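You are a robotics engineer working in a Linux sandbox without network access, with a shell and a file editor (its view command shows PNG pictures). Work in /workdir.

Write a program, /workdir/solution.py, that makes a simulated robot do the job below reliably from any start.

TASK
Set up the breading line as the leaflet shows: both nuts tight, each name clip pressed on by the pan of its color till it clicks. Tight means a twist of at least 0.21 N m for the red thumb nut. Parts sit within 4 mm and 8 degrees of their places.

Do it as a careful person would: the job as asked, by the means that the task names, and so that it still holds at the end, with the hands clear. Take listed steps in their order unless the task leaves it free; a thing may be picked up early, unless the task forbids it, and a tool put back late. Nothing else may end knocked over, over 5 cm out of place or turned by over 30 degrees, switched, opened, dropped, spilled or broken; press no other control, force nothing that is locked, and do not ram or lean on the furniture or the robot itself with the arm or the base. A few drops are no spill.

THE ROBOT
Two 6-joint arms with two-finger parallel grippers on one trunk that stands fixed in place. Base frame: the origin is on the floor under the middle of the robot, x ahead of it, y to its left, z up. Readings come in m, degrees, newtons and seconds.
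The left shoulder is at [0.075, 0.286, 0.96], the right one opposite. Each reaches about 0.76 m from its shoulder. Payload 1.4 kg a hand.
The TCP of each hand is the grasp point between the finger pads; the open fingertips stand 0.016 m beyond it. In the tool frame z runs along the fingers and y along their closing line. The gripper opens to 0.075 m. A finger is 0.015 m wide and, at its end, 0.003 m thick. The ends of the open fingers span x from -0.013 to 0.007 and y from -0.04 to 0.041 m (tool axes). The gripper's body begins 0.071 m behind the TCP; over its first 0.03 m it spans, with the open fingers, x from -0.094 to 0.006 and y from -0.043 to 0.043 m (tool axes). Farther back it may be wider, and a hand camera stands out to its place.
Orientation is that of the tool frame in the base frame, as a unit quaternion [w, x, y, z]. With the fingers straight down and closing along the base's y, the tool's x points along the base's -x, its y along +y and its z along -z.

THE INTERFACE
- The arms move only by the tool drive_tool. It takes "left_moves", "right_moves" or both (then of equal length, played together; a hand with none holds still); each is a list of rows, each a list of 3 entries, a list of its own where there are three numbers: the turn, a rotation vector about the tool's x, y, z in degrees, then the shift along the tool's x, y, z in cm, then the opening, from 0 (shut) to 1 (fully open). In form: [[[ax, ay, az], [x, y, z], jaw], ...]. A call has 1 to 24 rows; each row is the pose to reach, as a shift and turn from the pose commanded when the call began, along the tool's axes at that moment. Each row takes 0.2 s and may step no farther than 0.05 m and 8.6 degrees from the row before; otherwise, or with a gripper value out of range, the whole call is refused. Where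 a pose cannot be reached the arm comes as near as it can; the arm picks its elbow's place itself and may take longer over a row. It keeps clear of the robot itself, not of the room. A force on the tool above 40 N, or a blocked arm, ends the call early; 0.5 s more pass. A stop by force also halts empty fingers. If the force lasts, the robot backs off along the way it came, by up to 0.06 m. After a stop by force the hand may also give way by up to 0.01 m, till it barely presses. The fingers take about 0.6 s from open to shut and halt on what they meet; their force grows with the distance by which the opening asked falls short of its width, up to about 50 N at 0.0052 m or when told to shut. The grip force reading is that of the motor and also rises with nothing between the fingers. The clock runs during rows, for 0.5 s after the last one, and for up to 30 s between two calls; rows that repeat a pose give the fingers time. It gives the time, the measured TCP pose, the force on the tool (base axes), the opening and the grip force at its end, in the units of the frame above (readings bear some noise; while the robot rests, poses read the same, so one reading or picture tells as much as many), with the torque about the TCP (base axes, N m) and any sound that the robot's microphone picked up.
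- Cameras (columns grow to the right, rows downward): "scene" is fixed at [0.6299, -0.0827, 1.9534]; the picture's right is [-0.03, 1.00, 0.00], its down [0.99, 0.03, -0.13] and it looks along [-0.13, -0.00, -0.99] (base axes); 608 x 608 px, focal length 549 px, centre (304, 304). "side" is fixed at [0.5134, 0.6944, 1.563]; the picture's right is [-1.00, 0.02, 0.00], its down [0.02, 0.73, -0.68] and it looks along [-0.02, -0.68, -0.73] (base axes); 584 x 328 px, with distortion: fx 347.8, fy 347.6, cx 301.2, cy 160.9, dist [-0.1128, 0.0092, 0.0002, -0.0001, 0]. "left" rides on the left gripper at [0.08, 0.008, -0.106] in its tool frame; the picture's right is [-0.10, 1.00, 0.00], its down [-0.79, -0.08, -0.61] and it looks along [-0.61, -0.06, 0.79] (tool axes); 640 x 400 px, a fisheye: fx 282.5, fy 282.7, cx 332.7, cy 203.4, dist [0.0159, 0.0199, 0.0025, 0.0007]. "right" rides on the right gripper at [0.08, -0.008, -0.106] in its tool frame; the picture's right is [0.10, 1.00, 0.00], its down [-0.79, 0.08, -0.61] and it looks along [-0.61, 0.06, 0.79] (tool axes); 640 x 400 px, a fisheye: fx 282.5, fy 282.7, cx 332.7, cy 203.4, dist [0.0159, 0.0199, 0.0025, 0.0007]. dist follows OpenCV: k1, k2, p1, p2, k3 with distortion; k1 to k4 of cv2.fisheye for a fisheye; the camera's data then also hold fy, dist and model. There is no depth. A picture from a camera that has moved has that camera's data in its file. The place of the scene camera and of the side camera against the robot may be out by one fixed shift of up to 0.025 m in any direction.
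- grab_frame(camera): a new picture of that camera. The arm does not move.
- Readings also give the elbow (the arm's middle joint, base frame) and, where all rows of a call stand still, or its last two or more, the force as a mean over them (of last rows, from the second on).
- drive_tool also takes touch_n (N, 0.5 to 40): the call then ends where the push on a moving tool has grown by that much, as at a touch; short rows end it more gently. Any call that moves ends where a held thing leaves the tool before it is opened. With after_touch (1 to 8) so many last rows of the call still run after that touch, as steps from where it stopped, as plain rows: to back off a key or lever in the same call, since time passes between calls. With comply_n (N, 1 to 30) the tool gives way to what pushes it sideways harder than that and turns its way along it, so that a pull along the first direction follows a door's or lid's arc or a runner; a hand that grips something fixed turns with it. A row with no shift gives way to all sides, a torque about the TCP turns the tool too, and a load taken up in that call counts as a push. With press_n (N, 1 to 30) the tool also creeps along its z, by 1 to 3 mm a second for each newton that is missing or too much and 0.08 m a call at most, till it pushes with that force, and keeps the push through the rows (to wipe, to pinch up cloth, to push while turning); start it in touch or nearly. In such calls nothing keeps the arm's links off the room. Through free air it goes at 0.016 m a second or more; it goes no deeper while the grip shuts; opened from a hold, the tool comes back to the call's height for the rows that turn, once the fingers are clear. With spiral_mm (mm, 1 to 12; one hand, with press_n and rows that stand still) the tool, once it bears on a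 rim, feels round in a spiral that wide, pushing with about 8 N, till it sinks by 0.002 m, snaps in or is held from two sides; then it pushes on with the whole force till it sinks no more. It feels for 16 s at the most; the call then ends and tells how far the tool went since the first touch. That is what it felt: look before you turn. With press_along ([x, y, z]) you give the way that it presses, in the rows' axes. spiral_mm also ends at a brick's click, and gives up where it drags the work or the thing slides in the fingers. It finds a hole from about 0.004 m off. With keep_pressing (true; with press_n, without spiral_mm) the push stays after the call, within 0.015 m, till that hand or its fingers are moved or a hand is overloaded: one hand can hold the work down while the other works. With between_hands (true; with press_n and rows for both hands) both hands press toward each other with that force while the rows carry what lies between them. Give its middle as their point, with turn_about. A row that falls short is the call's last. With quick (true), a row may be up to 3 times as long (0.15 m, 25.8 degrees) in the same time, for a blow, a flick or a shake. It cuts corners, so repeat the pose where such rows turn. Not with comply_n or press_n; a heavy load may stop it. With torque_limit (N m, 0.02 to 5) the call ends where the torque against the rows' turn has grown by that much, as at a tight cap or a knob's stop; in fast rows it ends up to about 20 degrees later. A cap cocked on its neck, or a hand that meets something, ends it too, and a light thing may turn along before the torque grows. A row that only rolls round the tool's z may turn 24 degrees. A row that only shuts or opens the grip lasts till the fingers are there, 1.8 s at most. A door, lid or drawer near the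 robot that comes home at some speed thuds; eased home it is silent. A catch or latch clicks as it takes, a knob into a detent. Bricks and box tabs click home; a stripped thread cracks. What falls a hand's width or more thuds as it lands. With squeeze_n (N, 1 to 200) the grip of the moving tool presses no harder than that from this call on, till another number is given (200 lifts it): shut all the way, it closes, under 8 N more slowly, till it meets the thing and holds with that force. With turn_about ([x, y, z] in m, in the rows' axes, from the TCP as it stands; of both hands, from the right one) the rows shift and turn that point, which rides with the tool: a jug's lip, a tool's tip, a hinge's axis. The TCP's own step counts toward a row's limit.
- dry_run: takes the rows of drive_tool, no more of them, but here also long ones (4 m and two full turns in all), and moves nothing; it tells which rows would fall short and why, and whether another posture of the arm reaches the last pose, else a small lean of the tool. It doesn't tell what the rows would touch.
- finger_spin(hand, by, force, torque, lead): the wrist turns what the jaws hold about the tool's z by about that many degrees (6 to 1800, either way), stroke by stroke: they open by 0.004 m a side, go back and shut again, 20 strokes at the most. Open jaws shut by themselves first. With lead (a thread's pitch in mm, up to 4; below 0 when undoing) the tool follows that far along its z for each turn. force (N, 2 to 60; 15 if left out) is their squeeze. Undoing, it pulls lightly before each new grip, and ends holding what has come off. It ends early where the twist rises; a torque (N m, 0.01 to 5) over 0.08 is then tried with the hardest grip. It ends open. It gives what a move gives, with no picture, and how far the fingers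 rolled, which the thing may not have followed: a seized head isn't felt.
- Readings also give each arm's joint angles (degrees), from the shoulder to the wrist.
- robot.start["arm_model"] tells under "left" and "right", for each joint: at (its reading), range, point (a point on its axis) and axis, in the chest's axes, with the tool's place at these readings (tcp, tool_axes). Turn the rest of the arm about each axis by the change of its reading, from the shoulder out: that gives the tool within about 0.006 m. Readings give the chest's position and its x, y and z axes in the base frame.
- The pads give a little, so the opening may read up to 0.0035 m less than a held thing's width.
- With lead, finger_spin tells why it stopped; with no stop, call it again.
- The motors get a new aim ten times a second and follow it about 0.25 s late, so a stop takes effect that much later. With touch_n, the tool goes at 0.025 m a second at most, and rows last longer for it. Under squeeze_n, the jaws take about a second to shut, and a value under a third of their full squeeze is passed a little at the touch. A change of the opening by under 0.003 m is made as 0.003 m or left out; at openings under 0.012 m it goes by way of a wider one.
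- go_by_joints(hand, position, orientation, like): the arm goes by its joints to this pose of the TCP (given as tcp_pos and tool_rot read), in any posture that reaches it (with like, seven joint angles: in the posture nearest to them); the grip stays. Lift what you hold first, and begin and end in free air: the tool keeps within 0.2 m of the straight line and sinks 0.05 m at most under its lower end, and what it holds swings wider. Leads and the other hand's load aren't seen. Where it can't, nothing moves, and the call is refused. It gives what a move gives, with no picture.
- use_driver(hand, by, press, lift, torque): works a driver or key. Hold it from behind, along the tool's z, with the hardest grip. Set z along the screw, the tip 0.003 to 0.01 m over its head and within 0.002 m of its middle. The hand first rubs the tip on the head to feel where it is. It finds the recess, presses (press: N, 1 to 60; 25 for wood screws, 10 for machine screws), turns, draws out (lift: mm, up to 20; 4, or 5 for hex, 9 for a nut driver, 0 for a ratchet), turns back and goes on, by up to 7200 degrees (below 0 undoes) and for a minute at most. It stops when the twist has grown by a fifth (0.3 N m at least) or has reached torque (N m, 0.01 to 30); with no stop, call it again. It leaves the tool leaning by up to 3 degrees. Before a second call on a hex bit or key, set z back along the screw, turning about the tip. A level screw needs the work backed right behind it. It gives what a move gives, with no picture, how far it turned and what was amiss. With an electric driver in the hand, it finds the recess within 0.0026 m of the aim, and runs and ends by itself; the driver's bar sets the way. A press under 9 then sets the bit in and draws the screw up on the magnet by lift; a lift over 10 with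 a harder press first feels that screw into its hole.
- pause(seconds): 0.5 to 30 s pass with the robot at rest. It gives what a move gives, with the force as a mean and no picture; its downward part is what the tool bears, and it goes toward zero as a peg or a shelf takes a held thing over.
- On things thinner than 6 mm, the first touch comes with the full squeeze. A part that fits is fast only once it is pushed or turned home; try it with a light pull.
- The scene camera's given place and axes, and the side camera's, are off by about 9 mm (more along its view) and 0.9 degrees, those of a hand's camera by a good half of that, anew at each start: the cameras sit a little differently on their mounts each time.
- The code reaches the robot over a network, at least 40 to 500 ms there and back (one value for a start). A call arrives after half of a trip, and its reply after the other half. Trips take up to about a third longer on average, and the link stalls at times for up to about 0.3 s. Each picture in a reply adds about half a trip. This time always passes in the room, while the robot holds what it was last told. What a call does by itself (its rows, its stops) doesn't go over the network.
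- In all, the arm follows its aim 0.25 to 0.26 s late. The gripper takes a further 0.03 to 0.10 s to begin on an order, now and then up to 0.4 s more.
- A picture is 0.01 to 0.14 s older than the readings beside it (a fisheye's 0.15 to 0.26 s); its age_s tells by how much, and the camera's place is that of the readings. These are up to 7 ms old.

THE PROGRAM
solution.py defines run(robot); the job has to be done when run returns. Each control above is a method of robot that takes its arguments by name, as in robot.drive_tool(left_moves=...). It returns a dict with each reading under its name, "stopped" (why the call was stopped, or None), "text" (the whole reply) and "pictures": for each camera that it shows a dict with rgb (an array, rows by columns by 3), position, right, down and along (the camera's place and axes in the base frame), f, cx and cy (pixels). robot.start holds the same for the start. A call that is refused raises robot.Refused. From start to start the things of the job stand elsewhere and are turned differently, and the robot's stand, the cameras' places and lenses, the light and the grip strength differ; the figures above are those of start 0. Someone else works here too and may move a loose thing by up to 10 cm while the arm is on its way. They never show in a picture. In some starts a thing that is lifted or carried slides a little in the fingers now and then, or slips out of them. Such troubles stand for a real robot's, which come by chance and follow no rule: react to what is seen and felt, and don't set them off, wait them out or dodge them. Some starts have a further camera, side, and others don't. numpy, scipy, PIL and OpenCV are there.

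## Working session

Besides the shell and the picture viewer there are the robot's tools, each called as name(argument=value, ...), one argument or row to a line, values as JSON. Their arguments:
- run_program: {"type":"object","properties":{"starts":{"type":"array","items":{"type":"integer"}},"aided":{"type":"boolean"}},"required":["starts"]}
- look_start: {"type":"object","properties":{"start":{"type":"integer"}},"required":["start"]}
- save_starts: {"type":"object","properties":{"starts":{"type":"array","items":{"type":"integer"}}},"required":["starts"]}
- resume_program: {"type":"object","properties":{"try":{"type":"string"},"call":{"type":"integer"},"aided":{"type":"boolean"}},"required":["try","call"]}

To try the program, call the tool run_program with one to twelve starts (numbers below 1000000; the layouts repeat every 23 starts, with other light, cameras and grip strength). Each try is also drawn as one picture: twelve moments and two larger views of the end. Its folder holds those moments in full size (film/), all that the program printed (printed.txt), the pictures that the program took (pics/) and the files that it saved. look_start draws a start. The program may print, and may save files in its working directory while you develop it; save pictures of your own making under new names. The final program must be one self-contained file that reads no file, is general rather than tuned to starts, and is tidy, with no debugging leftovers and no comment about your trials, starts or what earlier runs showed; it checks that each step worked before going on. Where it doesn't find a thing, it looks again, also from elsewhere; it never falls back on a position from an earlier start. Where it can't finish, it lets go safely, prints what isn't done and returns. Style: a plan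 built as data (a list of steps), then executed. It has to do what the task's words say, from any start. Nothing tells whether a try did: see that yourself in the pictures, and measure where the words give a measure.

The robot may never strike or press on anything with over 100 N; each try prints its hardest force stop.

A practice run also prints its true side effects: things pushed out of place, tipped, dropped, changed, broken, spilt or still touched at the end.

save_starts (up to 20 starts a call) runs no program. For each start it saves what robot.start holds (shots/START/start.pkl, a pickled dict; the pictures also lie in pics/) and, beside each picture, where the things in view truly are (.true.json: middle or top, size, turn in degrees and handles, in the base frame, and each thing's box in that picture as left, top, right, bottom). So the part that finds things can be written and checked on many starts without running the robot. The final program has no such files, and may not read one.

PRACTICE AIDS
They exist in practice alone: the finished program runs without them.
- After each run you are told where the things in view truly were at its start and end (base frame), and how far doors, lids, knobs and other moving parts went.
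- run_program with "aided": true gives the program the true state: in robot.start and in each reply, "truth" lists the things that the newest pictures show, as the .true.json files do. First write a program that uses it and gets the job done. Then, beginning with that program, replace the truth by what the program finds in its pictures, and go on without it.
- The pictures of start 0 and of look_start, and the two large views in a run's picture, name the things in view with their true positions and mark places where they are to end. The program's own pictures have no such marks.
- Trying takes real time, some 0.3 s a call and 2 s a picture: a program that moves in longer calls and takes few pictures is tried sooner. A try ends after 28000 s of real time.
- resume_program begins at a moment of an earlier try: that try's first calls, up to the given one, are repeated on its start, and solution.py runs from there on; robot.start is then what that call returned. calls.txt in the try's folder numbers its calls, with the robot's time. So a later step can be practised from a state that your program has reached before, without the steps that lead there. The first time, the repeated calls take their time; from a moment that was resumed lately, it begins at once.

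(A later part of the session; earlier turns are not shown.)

```bash
cd /workdir && cat src/i_world.py src/j_terrain.py src/j_u_lost.py
```

```text
# ---------------------------------------------------------------- what is where

SURVEYED = spread(3, 0.3, 0.2, 2)
RESTING = spread(0.25, 0.05, 0.03, 0.12)
SLIPPING = spread(0.1, 0.4, 0.3, 0.2)
SEEN, FAIRLY_SEEN, WELL_SEEN, IN_VIEW = 0.3, 0.43, 0.55, 12
FAINT, PLAIN = 0.35, 0.5
SURE_WIDTH = 1.16


class Part(Body):
    """One part of the line: where it is, which hand or seat holds it, and what has gone wrong with it so far."""

    def __init__(self, name, kind, colour):
        super().__init__(name, kind.shape, None, SURVEYED)
        self.kind, self.colour = kind, colour
        self.holder = self.in_hand = self.seat = self.refuge = self.lost_at = None
        self.askew = self.hemmed = False
        self.mark, self.moves, self.touch_ups = 1.0, 0, 0
        self.tight, self.stalls, self.twists, self.slips = False, 0, [], []
        self.mishaps = {hand: np.zeros(len(kind.grasps)) for hand in SIDE}
        if kind is not FRAME:
            self.cov[6:, 6:] = np.diag((0.5 * MM / np.abs(kind.shape.bounds).max(0)) ** 2)

    def loosen(self, slide, pivot):
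        """Sets the doubt about a held part to how far it may have slid and pivoted between the pads."""
        tool = self.pose @ inverse(self.in_hand)
        lever = self.pose[:3, 3] - (tool @ inverse(PINCH))[:3, 3]
        axes, wobble = tool[:3, :3].T, self.kind.wobble
        ways = np.block([[axes, 0 * axes], [np.cross(axes, lever), axes]])
        ways *= np.r_[np.array([slide, 0.4, slide]) * MM, np.array([wobble, pivot, wobble]) * DEG][:, None]
        self.doubt(ways.T @ ways)

    def refitted(self, fit, start):
        """A copy of the part, searched for by itself in the picture of a fit, far around a pose."""
        trial = copy.copy(self)
        trial.pose, trial.cov, trial.carrier = start, self.cov.copy(), None
        if self.holder:
            trial.loosen(4, 8)
        else:
            trial.doubt(spread(6, 3, 3, 6) if self.seat or self.askew else spread(8, 0.3, 0.2, 8))
        others = [body for body in fit.bodies if body is not self]
        Fit(fit.view, fit.camera, np.zeros((6, 6)), [trial], others).solve(NEAR)
        return trial

    def lay(self, at, frame):
        """Sets the pose of a part that was lost. One that is nearly upright on the open table is taken to be so."""
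        inside = outside(FRAME, apply(inverse(frame.pose), at[:3, 3])[:2]) < 0
        self.askew = inside or tilt_of(at) > 6 or at[2, 3] > TABLE + 0.006
        self.pose = at if self.askew else flat_pose(*at[:2, 3], yaw_of(at))
        self.doubt(spread(3, 3, 3, 3) if self.askew else SURVEYED)

    def may_be(self, at, mark):
        """Whether a find could be this part. The farther from its last place, the plainer it has to show."""
        return self.pose is None or mark > FAINT + length((at - self.pose)[:2, 3])

    def found_at(self, at, mark):
        """Takes in where the scene camera shows the part. That camera cannot tell which way the guard faces."""
        if self.kind is GUARD and self.pose is not None and at[:3, 0] @ self.pose[:3, 0] < 0:
            at = GUARD.turned_round(at)
        if self.pose is None or self.may_be(at, mark) and not self.kind.alike(at, self.pose):
            self.pose = at
        self.mark = mark
        self.doubt(SURVEYED)

    def adopt(self, trial):
        vars(self).update(vars(trial), carrier=self.carrier)

    @property
    def missing(self):
        """Whether the last picture had the part's place in view, and did not show it there."""
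        return self.seen > IN_VIEW and self.agreement < SEEN

    def confirm(self, in_view=False, least=SEEN):
        if self.agreement < least if self.seen > IN_VIEW else in_view:
            if not (self.holder or self.seat or self.kind is FRAME):
                self.lost_at = self.pose
            raise Trouble(f"the {self.name} is not where it was expected")


class World:
    """The parts' poses, kept up to date from the scene camera and the hands' cameras."""

    def __init__(self, robot):
        self.robot = robot
        self.parts = {name: Part(name, kind, colour) for name, kind, colour in PARTS}
        self.frame = self.parts["frame"]
        self.scene_camera = self.in_sight = self.leaflet = self.table = None
        self.troubled = False
        self.arms = [Arm(robot, hand) for hand in SIDE]

    @property
    def surveyed(self):
        return self.table is not None

    def seated(self):
        return [part for part in self.parts.values() if part.seat]

    def loose(self):
        """The parts that stand on the table, but for the frame."""
        return [part for part in self.parts.values() if not part.carrier and part is not self.frame]

    def mounted(self):
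        """The frame and the parts that ride on it."""
        return [part for part in self.parts.values() if part not in self.loose()]

    def things(self, without=None):
        things = [(part.shape, part.pose) for part in self.parts.values() if part is not without and not part.holder]
        return things + [(LEAFLET, self.leaflet @ pose((0, -0.04, 0)))]

    def terrain(self, without=None):
        return Terrain(self.things(without))

    def floor_room(self, poses, part, frames=()):
        """How far a part at each of the poses would be from other things, and from the frame at further poses."""
        free = np.ones(TERRAIN_SIZE, np.uint8)
        for shape, at in self.things(without=part) + [(FRAME.shape, at) for at in frames]:
            paint(free, apply(at, shape.points), 0)
        cells = cells_of(placed(poses, part.kind.footprint))
        return cv2.distanceTransform(free, cv2.DIST_L2, 3)[cells[..., 0], cells[..., 1]].min(-1) * MM

    def overhang(self, poses, part):
        """How far a part at each of the poses would stand out beyond where the table is known to be."""
        points = placed(poses, part.kind.footprint)[..., :2]
        return np.maximum(self.table[0] - points, points - self.table[1]).max((-1, -2))

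    def remoteness(self, poses):
        """A cost for places near the table's ends, or out of the scene camera's sight."""
        to_end = np.abs(poses[:, 1, 3, None] - self.table[:, 1]).min(1)
        cells = ((poses[:, :2, 3] - GROUND[0, 0]) / CELL).round().astype(int)
        return 2 * np.exp(-to_end / 0.06) + 3 * ~self.in_sight[cells[:, 0], cells[:, 1]]

    def outline_table(self):
        """The table lies under the parts and between them, and reaches some way to both sides of their middle."""
        points = np.vstack([apply(part.pose, part.kind.footprint) for part in self.parts.values() if part.mark > PLAIN])
        middle = (points.min(0) + points.max(0)) / 2
        points = np.vstack([points, middle - EY * SURE_WIDTH / 2, middle + EY * SURE_WIDTH / 2])
        self.table = np.array([points.min(0), points.max(0)])[:, :2]

    def move_frame(self, to):
        shift = to @ inverse(self.frame.pose)
        for part in self.parts.values():
            if part is self.frame or part.carrier == "frame":
                part.pose = shift @ part.pose

    def scene_view(self):
        return View(self.robot.grab_frame(camera="scene")["pictures"]["scene"])

    def chart(self, view):
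        return Chart(view, self.scene_camera, self.table[0, 0] - 0.015)

    def scene_fit(self):
        """The parts that are not lost, as a new picture of the scene camera shows them."""
        known = [copy.copy(part) for part in self.parts.values() if part.lost_at is None]
        return Fit(self.scene_view(), self.scene_camera, np.diag(spread(1, 1, 0.05, 0.05) ** 2), known).solve()

    def survey(self):
        """Finds all parts in the scene camera's picture, and by their sizes that camera's height."""
        view = self.scene_view()
        self.frame.pose, _, camera = Chart(view, view.stated).find(FRAME, STEEL, [], spread(0, 20, 0, 0))
        chart = Chart(view, camera)
        self.leaflet = chart.find_leaflet(self.frame.pose).pose
        self.find_loose(chart)
        for part in self.parts.values():
            part.doubt(spread(8, 0.2, 0.1, 2))
        fit = Fit(view, camera, np.diag(spread(0, 6, 0.4, 0) ** 2), list(self.parts.values())).solve()
        self.scene_camera = fit.camera
        self.in_sight = gaussian_filter(chart.layer(TABLE)[1] * 1.0, 0.04 / CELL) > 0.9
        for part in self.parts.values():
            part.doubt(SURVEYED)
        self.frame.doubt(RESTING)
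        self.outline_table()

    def find_loose(self, chart):
        """Finds the loose parts. Those of one kind are told apart by their colours and by where they last were."""
        def mismatch(part, at, mark):
            stayed = part.pose is not None and part.kind.alike(at, part.pose)
            tint = chart.tints_at(apply(raised(at, part.kind.face_height), part.kind.footprint)).mean(0)
            return (length((tint - part.colour)[1:]) ** 2 - 1 - stayed) * part.may_be(at, mark)

        others = [(LEAFLET, self.leaflet)] + [(part.shape, part.pose) for part in self.mounted()]
        for kind, parts in itertools.groupby(self.loose(), lambda part: part.kind):
            parts, finds = list(parts), []
            for part in parts:
                finds.append(chart.find(kind, part.colour, others + [(kind.shape, at) for at, _ in finds])[:2])
            finds = min(itertools.permutations(finds), key=lambda order: sum(map(mismatch, parts, *zip(*order))))
            for part, (at, mark) in zip(parts, finds):
                part.found_at(at, mark)
            others += [(part.shape, part.pose) for part in parts]

    def survey_again(self):
        """Finds the frame and the loose parts anew, since any of them may have been moved."""
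        view = self.scene_view()
        chart = self.chart(view)
        frame, *riders = (Body(part.name, part.shape, part.pose, RESTING, part.carrier) for part in self.mounted())
        frame.doubt(spread(8, 0.2, 0.1, 4))
        Fit(view, self.scene_camera, np.zeros((6, 6)), [frame, *riders]).solve(NEAR)
        self.move_frame(frame.pose if frame.agreement > SEEN else chart.find(FRAME, STEEL, [])[0])
        self.frame.doubt(SURVEYED)
        for part in self.parts.values():
            if part.carrier and not part.seat:
                part.doubt(spread(10, 0.3, 0.2, 5))
        self.find_loose(chart)

    def check_name(self, clip, fit):
        """Tells a clip by its colour from close by, where its sides show and glare misleads less."""
        inside = np.vstack([0.8 * CLIP.footprint + EZ * height * MM for height in (3, 7, 11)])
        tints = Chart(fit.view, fit.camera).tints_at(apply(clip.pose, inside))
        other = max((part for part in self.parts.values() if part.kind is CLIP),
                    key=lambda part: 0.06 if part.colour == WHITE else likeness(tints, part.colour).mean())
        if other is not clip and not other.seat:
            (clip.name, clip.colour), (other.name, other.colour) = (other.name, other.colour), (clip.name, clip.colour)
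            self.parts.update({clip.name: clip, other.name: other})
            raise Trouble(f"the {clip.name} had been taken for the {other.name}")

    def look(self, arm, target=None):
        """Updates the arm's true pose and the parts' from a picture of the hand's camera.
        With a target the fit always searches widely, and for that part once more if it is held or not well seen."""
        view = arm.picture()
        mask_gripper(view, arm.mount, arm.opening)
        camera, cov, _ = arm.camera_belief()
        bodies = [part for part in self.parts.values() if part.holder in (None, arm) and part.lost_at is None]
        for part in bodies:
            part.cov[:6, :6] += np.diag((SLIPPING if part.holder else RESTING) ** 2)
            if part.holder:
                part.move_to(camera @ inverse(arm.mount) @ part.in_hand)
        fit = Fit(view, camera, cov, bodies)
        fit.state[:6] = gap(arm.tool @ arm.mount, camera)
        fit.solve(NEAR_AND_FAR, 1 if target else FAIRLY_SEEN)
        arm.learn_camera(fit.camera, fit.cov[:6, :6])
        if target and target is not self.frame and (target.holder or target.agreement < WELL_SEEN):
            trial = target.refitted(fit, target.pose)
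            if trial.agreement > target.agreement + 0.7 / np.sqrt(trial.seen + 1) and trial.matched > target.matched:
                target.adopt(trial)
        if arm.load:
            arm.load.in_hand = inverse(arm.tool) @ arm.load.pose
        return fit


# ---------------------------------------------------------------- keeping the hand clear

MARGINS = (1, 2, 3, 5, 7, 10, 14, 20)
TERRAIN_ORIGIN, TERRAIN_SIZE, HEIGHT_STEP = np.array([-0.1, -0.95]), (1200, 1900), 0.1 * MM


def cells_of(points):
    cells = ((points[..., :2] - TERRAIN_ORIGIN) / MM + 0.5).astype(np.int32)
    return cells.clip(0, np.subtract(TERRAIN_SIZE, 1))


def paint(image, points, value):
    """Fills the convex hull of points on a map with cells of 1 mm."""
    return cv2.fillConvexPoly(image, cv2.convexHull(cells_of(points)[:, ::-1].astype(np.int32)), value)


class Terrain:
    """The height of what stands on the table, grown sideways by each of the margins."""

    def __init__(self, things):
        tops = []
        for shape, at in things:
            solids = [list(itertools.product(*box)) for box in np.stack([shape.low, shape.high], -1)]
            solids += [np.vstack([ring(x, y, z, radius) for z in ends]) for x, y, radius, *ends in shape.posts]
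            tops += [apply(at, corners) for corners in solids]
        heights = np.zeros(TERRAIN_SIZE, np.uint16)
        for corners in sorted(tops, key=lambda corners: corners[:, 2].max()):
            paint(heights, corners, round((corners[:, 2].max() - TABLE) / HEIGHT_STEP))
        self.layers = np.empty((len(MARGINS), *TERRAIN_SIZE), np.uint16)
        for layer, step in zip(self.layers, np.diff((0, *MARGINS))):
            layer[:] = heights = cv2.dilate(heights, cv2.getStructuringElement(cv2.MORPH_ELLIPSE, (2 * step + 1,) * 2))

    def headroom(self, poses, cloud, extra=0):
        """For each pose, how high a cloud stays over the terrain, with its margins so many levels wider."""
        points, levels = placed(poses, cloud[0]), cloud[1]
        cells = cells_of(points)
        ground = self.layers[np.minimum(levels + extra, len(MARGINS) - 1), cells[..., 0], cells[..., 1]]
        return (points[..., 2] - TABLE - ground * HEIGHT_STEP - levels * MM).min(-1)

    def hidden_share(self, points, eyes):
        """How many of the points the terrain hides from each of the eyes, from 0 to 1."""
        points = points[::1 + len(points) // 30, None]
        rays = points + unit(eyes[:, None, None] - points) * np.arange(0.006, 0.1, 0.003)[:, None]
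        return (self.headroom(np.eye(4), (rays, 0)) < 0).mean(-1)


SIGHT_LINE = np.linspace((0.018, 0, -0.017), (0.068, 0, -0.089), 25), np.zeros(25, int)


@functools.cache
def hand_cloud(opening_mm):
    """Points on the gripper and its camera, with the level of margin that each needs."""
    pieces = [*gripper_pieces(opening_mm * MM), *(np.array(list(itertools.product(*box))) * MM for box in CAMERA)]
    points = np.vstack([fill(corners, count) for corners, count in zip(pieces, (6, 4, 4, 3) * 2 + (7, 4, 3, 4))])
    points = points[np.unique((points / 0.003).round(), axis=0, return_index=True)[1]]
    return points, np.digitize(-points[:, 2], np.array([0, 15, 35, 55]) * MM)


# ---------------------------------------------------------------- a part that may lie any way up

BLURS = (9, 6, 4, 2.5, 1.5)
RESTING_FACES = [rot_x(90), rot_x(-90), rot_y(90), rot_y(-90), rot_x(180)]


class Clues:
    """What a picture tells of a lost part: edges and patches of its colour that no other part accounts for."""

    def __init__(self, fit, part):
        view, self.into_camera = fit.view, inverse(fit.camera)
        colour = (likeness(Chart(view, fit.camera).against_table(view.smooth), part.colour) - 0.5) * view.usable
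        for other in fit.bodies:
            if other.seen and length(np.subtract(other.colour, part.colour)) < 0.2:
                pixels = view.project(apply(self.into_camera @ other.pose, other.shape.points))
                cv2.fillConvexPoly(colour, cv2.convexHull(pixels.round().astype(np.int32)), 0)
        fit.blank_others(part)
        slope = np.stack(np.gradient(np.sqrt(view.smooth + 20), axis=(1, 0)), -1) @ (1, 1j)
        edges = (slope ** 2).sum(-1) / ((np.abs(slope) ** 2).sum(-1) + 0.25 ** 2) * view.usable
        self.view, self.scale = view, view.focal[0] * MM / length((self.into_camera @ part.lost_at)[:3, 3])
        self.maps = {blur: (gaussian_filter(edges, blur * self.scale) * np.hypot(blur * self.scale, 1),
                            gaussian_filter(colour, blur * self.scale / 2)) for blur in BLURS}

    def scores(self, poses, points, steps, blur):
        """How well the edge samples of the part suit the picture, blurred by so many mm, at each of the poses."""
        def read(image, pixels):
            column, row = np.moveaxis((pixels + 0.5).astype(int).clip(0, np.subtract(image.shape[::-1], 1)), -1, 0)
            return image[row, column]

        inner = 0.8 * points + 0.2 * points.mean(0)
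        pixels, onward, inside = (self.view.project(placed(self.into_camera @ poses, cloud))
                                  for cloud in (points, points + unit(steps) * MM, inner))
        along = (onward - pixels) @ (1, 1j)
        edges, colour = self.maps[blur]
        across = -(read(edges, pixels) * along.conj() ** 2).real / (np.abs(along) + 1e-9) / self.scale
        return (across + 0.6 * read(colour, inside)).mean(-1)


def likeliest_pose(terrain, part, clues, places):
    """The pose of a lost part that best suits the clues, at rest on the terrain near one of some poses."""
    random, shape = np.random.default_rng(len(clues)), part.shape
    pick = random.permutation(len(shape.points))[:90]
    points, steps, middle = shape.points[pick], shape.steps[pick], shape.bounds.mean(0)
    cloud = shape.points[::1 + len(shape.points) // 150]
    cloud = cloud, np.zeros(len(cloud), int)

    def posed(middles, rotations):
        poses = np.tile(np.eye(4), (len(middles), 1, 1))
        poses[:, :3, :3], poses[:, :3, 3] = rotations, middles - rotations @ middle
        return poses

    def turns(vectors):
        return Rotation.from_rotvec(vectors).as_matrix()

    def scores(poses, blur):
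        afloat = np.minimum(np.abs(terrain.headroom(poses, cloud)) / 0.015, 1)
        return np.mean([view.scores(poses, points, steps, blur) for view in clues], 0) - 0.1 * afloat

    found, count = [], 4000
    for place, width in places:
        tips = turns(random.normal(0, 22 * DEG, (count, 3)) * (1, 1, 0) * (random.random((count, 1)) < 0.7))
        tips[:count // 8] = np.resize(RESTING_FACES, (count // 8, 3, 3))
        yaws = yaw_of(place) * DEG + random.normal(0, random.choice((0.15, 5), count))
        poses = posed(place[:3, 3] + random.normal(0, width, (count, 3)), turns(np.outer(yaws, EZ)) @ tips)
        poses[:, 2, 3] -= terrain.headroom(poses, cloud)
        found.append(poses[np.argsort(-scores(poses, BLURS[0]))[:12]])
    best = np.vstack([[part.pose], *found])
    for blur in np.repeat(BLURS, 3):
        draws = random.normal(0, 0.7 * blur * MM, (len(best), 4000 // len(best), 6))
        draws[:, 0] = 0
        starts, flat = best.repeat(draws.shape[1], 0), draws.reshape(-1, 6)
        poses = posed(placed(starts, middle[None])[:, 0] + flat[:, :3],
                      turns(flat[:, 3:] / length(points - middle).mean()) @ starts[:, :3, :3])
        marks = scores(poses, blur).reshape(len(best), -1)
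        best = poses.reshape(len(best), -1, 4, 4)[np.arange(len(best)), marks.argmax(1)]
        best = best[np.argsort(-marks.max(1))[:int(0.8 * len(best)) + 1]]
    return best[0]
```

```bash
cd /workdir && cat src/k_choose.py src/g_parts.py
```

```text
# ---------------------------------------------------------------- choosing arms, grasps and places

FINGER_ROOM, RELEASE_ROOM = 0.012, 0.007
HANDLING_COST, TOWING_COST, MISHAP_COST = 4, 2, 3
# Where a part can stand on the frame's deck for a while: x, y, yaw and a cost, which is high near an edge.
DECK_SPOTS = {GUARD: [(x, y * step, yaw, cost + 2.5 * abs(y)) for y in (-1, 0, 1) for yaw in (-90, 90)
                      for x, step, cost in ((-143, 35, 16), (-52.5, 60, 10.5), (52.5, 60, 10), (175, 60, 14))],
              NUT: [(x, -94, 0, 2) for x in (-52.5, 52.5)]}
STROKE_HEADINGS, STROKE_PITCHES = np.arange(-270, 270, 6), (0, 15, 28, 35, 41, 46, 50)
STROKE_HEIGHT, STROKE_OPENING, LONGEST_STROKE = 0.0155, 0.037, 90
STROKES = np.array([[hand_pose(EZ * STROKE_HEIGHT, heading, pitch) for heading in STROKE_HEADINGS]
                    for pitch in STROKE_PITCHES])
FRICTION_RADIUS = 0.19
# The robot's own body ends at this x and z; balls about the hand keep clear of it.
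BODY_EDGE = np.array([0.166, 0.851])
HAND_BALLS = np.array([[-0.044, 0, -0.055, 0.065], [-0.044, 0, -0.122, 0.052], [0.08, 0, -0.106, 0.015]])

Way = collections.namedtuple("Way", "cost arm grasp twist spot")
Tow = collections.namedtuple("Tow", "arm grasp shift frames blockers")


def reach_cost(arm, tools):
    """How awkward it is for the arm to come down to each of the poses; infinite where it cannot."""
    balls = placed(tools, HAND_BALLS[:, :3])[..., ::2]
    apart = (length(np.maximum(balls - BODY_EDGE, 0)) - HAND_BALLS[:, 3]).min(-1)
    cost = np.where(apart > 0.018, np.exp(3 - apart / 0.01), np.inf)
    for height in (0, 0.04):
        joints, spare = arm.joints_for(tools + np.outer((0, 0, height, 0), (0, 0, 0, 1)))
        room = np.minimum(joints - JOINT_RANGE[:, 0], JOINT_RANGE[:, 1] - joints).min(-1)
        room = np.minimum(room, joints[..., 1] + 30)
        cost = cost + np.where((spare > 0.004) & (room > 5), np.exp(1 - spare / 0.012) + np.exp(1 - room / 8), np.inf)
    return cost


def clearance_cost(terrain, tools, openings):
    """How tight it is around the gripper and its camera's view at each of the poses; infinite where it would touch."""
    openings = np.broadcast_to(np.minimum(openings, FULL_OPENING) / MM, tools.shape[:-2]).round().ravel()
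    flat, cost = tools.reshape(-1, 4, 4), np.full(len(openings), np.inf)
    for opening, first in itertools.product(set(openings), range(0, len(flat), 1000)):
        clear = first + np.flatnonzero(openings[first:first + 1000] == opening)
        for extra, price in enumerate((3, 1.2, 0.4, 0)):
            clear = clear[terrain.headroom(flat[clear], hand_cloud(opening), extra) > 0.5 * MM]
            cost[clear] = price
    return (cost + 3 * (terrain.headroom(flat, SIGHT_LINE) < 0)).reshape(tools.shape[:-2])


def tool_costs(arms, terrain, tools, openings, wanted=True):
    """For each arm, the cost of having its hand at each of the poses."""
    costs = np.where(wanted, [reach_cost(arm, tools) for arm in arms], np.inf)
    usable = np.isfinite(costs).any(0)
    costs[:, usable] += clearance_cost(terrain, tools[usable], np.broadcast_to(openings, usable.shape)[usable])
    return costs


def finger_room(twist):
    return FINGER_ROOM + np.abs(twist) * 0.6 * MM


def terrain_later(world, part, frame):
    """The terrain by the time of a part's turn, with the frame at this pose and the seats before it taken."""
    earlier = itertools.takewhile(lambda seat: part.name not in seat.names, SEATS)
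    things = [(seat.kind.shape, frame @ seat.pose) for seat in earlier] + [(FRAME.shape, frame)]
    return Terrain(things + [(other.shape, other.pose) for other in world.loose() if other is not part])


def pick_costs(world, part, terrain=None):
    """The cost of taking a part from where it is, by arm, grasp and twist."""
    kind, twists = part.kind, np.array(TWISTS)
    tools = part.pose @ kind.approaches
    turned = tools @ inverse(kind.grasps)[:, None]
    free = world.floor_room(turned, part) > 0
    free &= kind.period > 0 and not (part.carrier or part.askew)
    openings = kind.widths[:, None] + finger_room(twists)
    terrain = terrain or world.terrain(part if part.askew else None)
    costs = tool_costs(world.arms, terrain, tools, openings, free | (twists == 0))
    if part.askew:
        upright = flat_pose(0.5, 0, 0, TABLE + 0.2)
        costs += clearance_cost(Terrain([(part.shape, upright)]), upright @ kind.approaches, openings)
    mishaps = np.array([part.mishaps[arm.hand] for arm in world.arms])
    return costs + (kind.costs + MISHAP_COST * mishaps)[..., None] + np.abs(twists) / 6


def seat_costs(world, seat, frame, also=()):
    """The cost of letting a part go at a seat, by arm and grasp, were the frame at this pose and more seats taken."""
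    kind, shift = seat.kind, frame @ inverse(world.frame.pose)
    terrain = Terrain([(other.shape, shift @ other.pose) for other in [world.frame] + world.seated()]
                      + [(other.kind.shape, frame @ other.pose) for other in also])
    costs = tool_costs(world.arms, terrain, frame @ seat.goals[:, None] @ kind.grasps, kind.widths + seat.room)
    return kind.any_turn((costs + seat.prices[:, None]).min(1)) + seat.steepness


def free_spots(world, part, tow):
    """Poses where a part could stand for a while: as they are now, as they are after a tow, and their costs."""
    def room_at(spots):
        rooms = [world.floor_room(spots, part, tow.frames if tow else ())]
        rooms += [outside(other.kind, placed(inverse(other.pose) @ spots, part.kind.footprint)[..., :2]).min(-1) - 0.1
                  for other in world.loose() if other.hemmed and other is not part]
        return np.min(rooms, 0) * (world.overhang(spots, part) < 0)

    spots = np.array([flat_pose(x, y, 0) for x, y in np.vstack(GROUND[::6, ::6])])
    spots = np.vstack([spots @ pose(rotation=rot_z(yaw)) for yaw in range(0, part.kind.period or 1, 30)])
    room = batched(room_at, spots, 3000)
    free = room > 0.008
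    now = later = spots[free]
    costs = 2.5 * np.exp(-room[free] / 0.02) + world.remoteness(now)
    terrain, sole = world.terrain(part), (part.kind.footprint + 0.012 * EZ, np.full(len(part.kind.footprint), 4))
    towing_hand = apply(FRAME.grasps[tow.grasp] if tow else pose(EZ), hand_cloud(60)[0])
    for x, y, yaw, cost in DECK_SPOTS.get(part.kind, ()):
        at = flat_pose(x * MM, y * MM, yaw, DECK * MM)
        clear = part.shape.distance(apply(inverse(at), towing_hand)).min() > 0.02
        if clear and (part.kind is GUARD or not tow) and terrain.headroom(world.frame.pose @ at, sole) > 0:
            later = np.vstack([later, [(tow.frames[-1] if tow else world.frame.pose) @ at]])
            now, costs = np.vstack([now, [world.frame.pose @ at]]), np.r_[costs, cost]
    return now, later, costs + 2 * length(now[:, :2, 3] - part.pose[:2, 3]) + HANDLING_COST


def best_way(world, costs, spot=None):
    arm, grasp, twist = np.unravel_index(costs.argmin(), costs.shape)
    return Way(costs.min(), world.arms[arm], grasp, twist, spot)


def way_by_spot(world, part, picks, seats, tow=None):
    """The best way to a spot from which the part can go on to its seat, after the tow if there is one."""
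    kind, openings = part.kind, part.kind.widths + FINGER_ROOM
    now, later, costs = free_spots(world, part, tow)
    terrains = world.terrain(part), terrain_later(world, part, tow.frames[-1]) if tow else world.terrain(part)

    def totals(down, up):
        up = up + kind.costs
        onward = np.minimum((up + seats[:, None]).min((0, 2)), up.min((0, 2)) + 5 * HANDLING_COST)
        return kind.any_turn(down), onward + (kind.any_turn(down) + picks.min(-1)[:, None]).min((0, 2))

    def bounds_at(spots):
        return totals(*[np.array([reach_cost(arm, spots[:, k, None] @ kind.grasps) for arm in world.arms])
                        for k in (0, 1)])[1]

    best = Way(np.inf, None, 0, 0, None)
    if len(now):
        bounds = costs + batched(bounds_at, np.stack([now, later], 1), 100)
        for batch in np.array_split(bounds.argsort(), len(now) // 30 + 1)[:12]:
            if bounds[batch[0]] >= best.cost:
                break
            down, total = totals(*[tool_costs(world.arms, terrain, at[batch, None] @ kind.grasps, openings)
                                   for terrain, at in zip(terrains, (now, later))])
            k = (total + costs[batch]).argmin()
            way = best_way(world, picks + down[:, k, :, None], now[batch[k]])._replace(cost=total[k] + costs[batch[k]])
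            best = min(best, way, key=lambda way: way.cost)
    return best


def way_to_seat(world, part, seat):
    """The best way for a part toward its seat: straight there, or to a spot where it is taken anew."""
    picks, seats = pick_costs(world, part), seat_costs(world, seat, world.frame.pose)
    ways = [best_way(world, picks + seats[..., None])]
    if np.isfinite(picks.min()) and ways[0].cost > picks.min() + seats.min() + HANDLING_COST + 2:
        ways.append(way_by_spot(world, part, picks + part.moves ** 2, seats))
    return min(ways, key=lambda way: way.cost)


def hindrance(world, seat, empty):
    """How much harder the other empty seats get to reach once this one is taken."""
    costs = [[min(seat_costs(world, other, world.frame.pose, also).min(), 30) for also in ([seat], [])]
             for other in empty if other is not seat]
    return sum(after - before for after, before in costs)


def stroke_costs(costs):
    """From the costs along STROKE_HEADINGS, those of strokes by their first heading and their span."""
    costs, spans = np.minimum(costs, 1e4), np.arange(3, LONGEST_STROKE // 6 + 1)
    sums, first = np.cumsum(costs, -1), np.arange(1, len(STROKE_HEADINGS) - spans[-1])[:, None]
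    means = (sums[..., first + spans] - sums[..., first - 1]) / (spans + 1)
    ends = costs[..., first] + costs[..., first + spans]
    steepness = (np.maximum(np.array(STROKE_PITCHES) - 32, 0) / 6) ** 2
    return means + 0.3 * ends + 55 / spans + steepness[:, None, None], first[:, 0], spans


@functools.cache
def seat_tools():
    """For each seat, the hand's poses there in the frame's axes, with their costs among the parts before it."""
    frame, found = flat_pose(0.5, 0, 0), []
    things = [(FRAME.shape, frame)]
    for seat in SEATS:
        terrain, kind = Terrain(things), seat.kind
        tools = seat.goals[:, None] @ kind.grasps
        costs = clearance_cost(terrain, frame @ tools, kind.widths + seat.room) + seat.prices[:, None]
        costs += kind.costs + seat.steepness
        found.append((tools[costs < costs.min() + 16], costs[costs < costs.min() + 16]))
        if kind is NUT:
            tools = seat.pose @ STROKES
            found.append((tools, clearance_cost(terrain, frame @ tools, STROKE_OPENING)))
        things.append((kind.shape, frame @ seat.pose))
    return found


def working_costs(world, frames):
    """How awkward all the seats are to reach with the frame at each of these poses."""
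    total = 0
    for tools, costs in seat_tools():
        clear = np.isfinite(costs)
        reach = np.full((len(world.arms), len(frames), *costs.shape), np.inf)
        reach[:, :, clear] = [reach_cost(arm, frames[:, None] @ tools[clear]) + costs[clear] for arm in world.arms]
        if costs.ndim > 1:
            reach = stroke_costs(reach)[0]
        total = total + np.minimum(np.moveaxis(reach, 1, 0).reshape(len(frames), -1).min(1), 40)
    return total


def towed(frame, point, shift):
    """The frame's poses while a point of it is drawn along a straight way; it swings in behind that point."""
    frames, count = [], max(1, round(float(length(shift)) / 0.015))
    for _ in range(count):
        lever = frame[:3, :3] @ (point - (*FRAME.outline.mean(1), 0))
        swing = np.cross(lever, shift / count)[2] / (FRICTION_RADIUS ** 2 + length(lever[:2]) ** 2)
        frame = nudge(frame @ pose(point), np.r_[shift / count, 0, 0, swing]) @ pose(-point)
        frames.append(frame)
    return np.array(frames)


def tows_from(world, grips, point, longest, fixed):
    """The tows that the best of some grips at one point of the frame allow, each with its cost."""
    frame, loose = world.frame.pose, world.loose()
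    own = np.flatnonzero(np.isfinite(grips).any(0))
    for reach, angle in itertools.product(np.arange(0.03, longest, 0.02), range(130, 231, 10)):
        shift = rot_z(angle) @ EX * reach
        costs = grips[:, own] + [reach_cost(arm, pose(shift) @ frame @ FRAME.grasps[own]) for arm in world.arms]
        arm, grasp = np.unravel_index(costs.argmin(), costs.shape)
        frames = towed(frame, point, shift)
        overhang = world.overhang(frames[-1], world.frame)
        if costs.min() < 12 and overhang < 0.03:
            gaps = np.array([outside(FRAME, placed(inverse(frames) @ part.pose, part.kind.footprint)[..., :2]).min()
                             for part in loose])
            blockers = [part for part, room in zip(loose, gaps) if room < 0.004 + 0.04 * reach]
            cost = TOWING_COST + 0.5 * costs.min() + 10 * reach + np.exp(-gaps.clip(0) / 0.012).sum()
            cost += max(overhang - 0.012, 0) / 0.01
            cost += sum(HANDLING_COST * (0.3 + part.moves + part.kind.face_height / 0.05) for part in blockers)
            cost += sum(1000 for part in blockers if part in fixed)
            yield cost, Tow(world.arms[arm], own[grasp], shift, frames, blockers)


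def hemmed_in(world, frame):
    """The loose parts that would get much harder to take with the frame at this pose."""
    return [part for part in world.loose()
            if outside(FRAME, apply(inverse(frame) @ part.pose, part.kind.footprint)[:, :2]).min() < 0.07
            and pick_costs(world, part, terrain_later(world, part, frame)).min() > pick_costs(world, part).min() + 6]


def choose_tow(world, fixed):
    """How best to draw the frame to where all its seats are in reach, if at all. Parts in fixed stay.
    A frame that can be held in few places is first drawn only a little nearer."""
    grips = tool_costs(world.arms, world.terrain(), world.frame.pose @ FRAME.grasps, FRAME.widths + FINGER_ROOM)
    grips = np.where(grips + FRAME.costs < 12, grips + FRAME.costs, np.inf)
    points = (FRAME.grasps @ inverse(PINCH))[:, :3, 3].round(4)
    usable = np.unique(points[np.isfinite(grips).any(0)], axis=0)
    longest = 0.26 if len(usable) > 6 else 0.1
    options = [option for point in usable for option in
               tows_from(world, np.where((points == point).all(1), grips, np.inf), point, longest, fixed)]
    poses = [world.frame.pose] + [tow.frames[-1] for _, tow in options]
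    keys = np.round([[at[0, 3] / 0.015, at[1, 3] / 0.04, yaw_of(at) / 6] for at in poses])
    _, first, same = np.unique(keys, axis=0, return_index=True, return_inverse=True)
    working = batched(functools.partial(working_costs, world), np.array(poses)[first], 40)
    totals = 2 * working[same.ravel()] + ([0] + [cost for cost, _ in options])
    if totals.argmin() == 0:
        return None
    tow = options[totals.argmin() - 1][1]
    tow.blockers.extend(part for part in hemmed_in(world, tow.frames[-1]) if part not in tow.blockers + fixed)
    tow.blockers.sort(key=lambda part: part.kind is GUARD)
    return tow


# ---------------------------------------------------------------- the parts (mm, from the middle of the foot)

DECK, FLOOR = 58, 5
WINDOWS = (-105, 0, 105)
STUD_X, STUD_Y, STUD_TOP = 110, 98, 76
RIB_Y, RIB_TOP = -98, 63.5
CUP_HOLE = (187.5, 30)


def frame_shape():
    deck = (DECK - 2.6, DECK)
    cuts = [-165] + [x + side * 45.6 for x in WINDOWS for side in (-1, 1)] + [220]
    boxes = [(-165, 220, -115, -73.5, *deck), (-165, 220, 73.5, 118, *deck), (-165, 220, -115, 118, 2.3, FLOOR)]
    boxes += [(x0, x1, -74, 74, *deck) for x0, x1 in zip(cuts[::2], cuts[1::2])]
    boxes += [(x, x + 2.7, -115, 118, 3, DECK - 1) for x in (-165, 217.3)]
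    boxes += [(x - 15, x + 15, RIB_Y - 3.75, RIB_Y + 3.75, DECK - 1, RIB_TOP) for x in WINDOWS]
    studs = [(x, STUD_Y, 3.7, DECK, STUD_TOP) for x in (-STUD_X, STUD_X)]
    return Shape(boxes, studs, [ring(*CUP_HOLE, DECK, 21)], spacing=4)


def guard_shape():
    holes = [ring(x, 0, 5, 4.8, 12) for x in (-STUD_X, STUD_X)]
    return Shape([(-140, 140, -15.5, 19.5, 0, 5), (-85, 85, 4.3, 8.3, 1, 75)], lines=holes, spacing=3)


def pan_shape():
    rims = [[(x * 50.5, y * 78, z) for x, y in ((-1, -1), (1, -1), (1, 1), (-1, 1), (-1, -1))] for z in (48, 50)]
    blocks = [(-38.5, 38.5, -66, 66, 0, 2)]
    for side in (-1, 1):
        for inner, outer, z in ((0, 8, (48, 50)), (-1, 1, (25, 48)), (-5, -3.5, (0, 25))):
            blocks += [(*sorted((side * (42.5 + inner), side * (42.5 + outer))), -70 - outer, 70 + outer, *z),
                       (-42.5 - outer, 42.5 + outer, *sorted((side * (70 + inner), side * (70 + outer))), *z)]
    return Shape(lines=rims + rounded(42.5, 70, 50, 8) + rounded(39.2, 66.6, 0, 8), blocks=blocks, spacing=3)


def grid_shape(bars, half):
    boxes = [(x - half, x + half, -60, 60, 7.7, 10) for x in np.linspace(half - 33, 33 - half, bars)]
    for side in (-1, 1):
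        boxes += [(-32.6, 32.6, *sorted((side * 50.4, side * 54)), 0.7, 7.8),
                  (-2, 2, *sorted((side * 36, side * 57.5)), 8, 42)]
    return Shape(boxes, spacing=3)


def bridge_shape():
    return Shape([(-16.5, 16.5, -60, 60, 10.5, 13.5), (-16.5, -14, -60, 60, 0, 12.5),
                  (14, 16.5, -60, 60, 0, 12.5), (-2, 2, -20, 20, 12.5, 30)])


def leaflet_shape():
    sheet = [[(x * 210, y * 134, y * 265) for x, y in ((-1, 0), (1, 0), (1, 1), (-1, 1), (-1, 0))]]
    return Shape(lines=sheet, blocks=[(-210, 210, 27 * k + 27, 195, 0, 53 * k + 53) for k in range(5)], spacing=6)


PINCH = pose((0, 0, -0.009))
PITCHES = (-25, -12, 0, 10, 20, 28, 35, 41, 46, 50, 54, 59, 65, 72)
# Fingers that shut askew on a part turn it their way; that takes one which is out of square reach.
TWISTS = (0, -15, 15, -30, 30)


def hand_pose(point, heading, pitch):
    """The tool's pose when its fingertips pinch at a point, close level and lean toward a heading."""
    return pose(point, rot_z(heading) @ rot_y(-pitch) @ FINGERS_DOWN) @ PINCH


class Kind:
    """What alike parts share.
    face: the rectangle (x0, x1, y0, y1) and the height that show from above.
    period: the turn in degrees that leaves the part the same, 0 for a round one.
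    holds: where the fingers may pinch it (x, y, z), the heading along its faces there, its width, a cost.
    wobble: by how many degrees it may sit askew between the pads."""

    def __init__(self, shape, face, period, holds, squeeze=200, wobble=1.5):
        self.shape, self.period, self.squeeze, self.wobble = shape, period, squeeze, wobble
        self.outline, self.face_height = np.reshape(face[:4], (2, 2)) * MM, face[4] * MM
        self.footprint = np.array(list(itertools.product(*np.linspace(*self.outline.T, 13).T, [0])))
        self.turns = np.array([pose(rotation=rot_z(angle)) for angle in range(0, 360, period or 15)])
        ways = [([hand_pose(np.multiply(point, MM), heading + flip + twist, pitch) for twist in TWISTS],
                 width * MM, cost + (pitch / 40) ** 2 + max(0, pitch - 50) / 4)
                for *point, heading, width, cost in holds for flip in (0, 180) for pitch in PITCHES]
        self.approaches, self.widths, self.costs = map(np.array, zip(*ways))
        self.grasps, self.pitches = self.approaches[:, 0], np.resize(PITCHES, len(ways))
        turned = (self.turns[:, None] @ self.grasps).reshape(len(self.turns), -1, 16)
        self.twins = np.array([length(rows[:, None] - turned[0]).argmin(1) for rows in turned])

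    def turned_round(self, at):
        """The pose at which the part has the same outline, but faces the other way."""
        middle = pose((*self.outline.mean(1), 0))
        return at @ middle @ pose(rotation=rot_z(180)) @ inverse(middle)

    def alike(self, at, other):
        """Whether the part lies much the same at two poses."""
        apart = placed(at @ self.turns, self.shape.points) - apply(other, self.shape.points)
        return length(apart).mean(-1).min() < 0.008

    def kinship(self, grasp):
        """From 0 to 1, how much each grasp is like this one."""
        apart = self.grasps - self.grasps[grasp]
        return np.exp(-(length(apart[:, :3, 3]) / 0.04) ** 2 - (apart[:, :3, :3] ** 2).sum((1, 2)))

    def any_turn(self, costs):
        """Costs by grasp, where each of the turns that leave the part the same will do."""
        return costs[..., self.twins].min(-2)


FRAME = Kind(frame_shape(), (-165, 220, -115, 120, DECK), 360,
             [(x, y, DECK - 2, 90, 14, abs(x - 27) / 50) for x in (-52.5, 52.5) for y in (-52, -35, 35, 52)]
             + [(x, y, DECK - 2, 0, width, 0.5)
                for x in (-80, -20, 22, 80, 128) for y, width in ((-94.25, 41.5), (95.75, 44.5))])
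GUARD = Kind(guard_shape(), (-140, 140, -15.5, 19.5, 5), 360,
             [(x, 6.25, 62, 0, 3.5, abs(x) / 60) for x in range(-60, 61, 20)], wobble=0.7)
NUT = Kind(Shape(posts=[(0, 0, 13.8, 4.7, 16), (0, 0, 9.4, 0, 4.7)], lines=[ring(0, 0, 16, 4.4, 12)]),
           (-14, 14, -14, 14, 14), 0, [(0, 0, 11.5, heading, 28, 0) for heading in range(0, 180, 15)])
PAN = Kind(pan_shape(), (-50.5, 50.5, -78, 78, 50), 180,
           [(x, y, 48, 90, 8, abs(y) / 50) for x in (-46.5, 46.5) for y in (-48, -24, 0, 24, 48)]
           + [(x, y, 48, 0, 8, 0.8 + abs(x) / 50) for x in (-22, 0, 22) for y in (-74, 74)], wobble=3)
TABS = [(0, y, 34, heading, width, cost) for y in (-46, 46) for heading, width, cost in ((90, 4, 0), (0, 21.5, 1))]
SIFTER = Kind(grid_shape(9, 2.5), (-33, 33, -60, 60, 10), 180, TABS)
DRAINER = Kind(grid_shape(5, 1.6), (-33, 33, -60, 60, 10), 180, TABS)
BRIDGE = Kind(bridge_shape(), (-16.5, 16.5, -60, 60, 12), 180, [(0, 0, 25, 90, 4, 0), (0, 0, 25, 0, 40, 1.5)])
CLIP = Kind(Shape([(-26, 26, -10, 10, 0, 14)]), (-26, 26, -10, 10, 12), 180,
            [(0, 0, 11.5, 0, 20, 0), (0, 0, 11.5, 90, 52, 4)])
CUP = Kind(Shape(posts=[(0, 0, 19.5, 0, 85)], lines=[ring(0, 0, 85, 17.5)], spacing=3), (-20, 20, -20, 20, 85), 0,
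           [(0, 0, 70, heading, 39, 0) for heading in range(0, 180, 15)], 25)
LEAFLET = leaflet_shape()

# Colours against the table's, as logarithms: brightness, red over green, green over blue.
STEEL, WHITE, YELLOW, ORANGE = (0.55, 0, 0), (0.7, 0.02, 0.04), (0.3, 0.18, 0.9), (0.3, 0.5, 0.4)
RED, GREEN, BLUE, PURPLE = (0.05, 0.72, 0.08), (0.14, -0.4, 0.35), (-0.13, -0.33, -0.37), (-0.07, 0.2, -0.3)

PARTS = [("frame", FRAME, STEEL), ("white pan", PAN, WHITE), ("yellow pan", PAN, YELLOW),
         ("orange pan", PAN, ORANGE), ("guard", GUARD, STEEL), ("sifting grid", SIFTER, BLUE),
         ("draining grid", DRAINER, PURPLE), ("bridge 1", BRIDGE, GREEN), ("bridge 2", BRIDGE, GREEN),
         ("nut 1", NUT, RED), ("nut 2", NUT, RED), ("egg clip", CLIP, YELLOW), ("crumbs clip", CLIP, ORANGE),
         ("starch clip", CLIP, WHITE), ("cup", CUP, STEEL)]
```

```bash
cd /workdir && cat src/*.py > solution.py && cp solution.py /tmp/solution_v2.py && rm -rf /tmp/src_v2 && cp -r src /tmp/src_v2 && head -30 solution.py && df -h /workdir | tail -1
```

```text
"""Sets up the breading line as its leaflet shows, with two soft arms and their cameras."""
import collections
import copy
import functools
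import itertools

import cv2
import numpy as np
from numpy.linalg import inv as inverse
from scipy.linalg import block_diag
from scipy.ndimage import gaussian_filter
from scipy.spatial.transform import Rotation

MM = 0.001
DEG = np.pi / 180
TABLE = 0.74
EX, EY, EZ = np.eye(3)


# ---------------------------------------------------------------- geometry

def turn(vector):
    """The rotation matrix of a rotation vector in radians."""
    return cv2.Rodrigues(np.asarray(vector, float))[0]


def turn_vector(matrix):
    return Rotation.from_matrix(matrix).as_rotvec()


/dev/vda        252G  6.2G   75G   8% /
```

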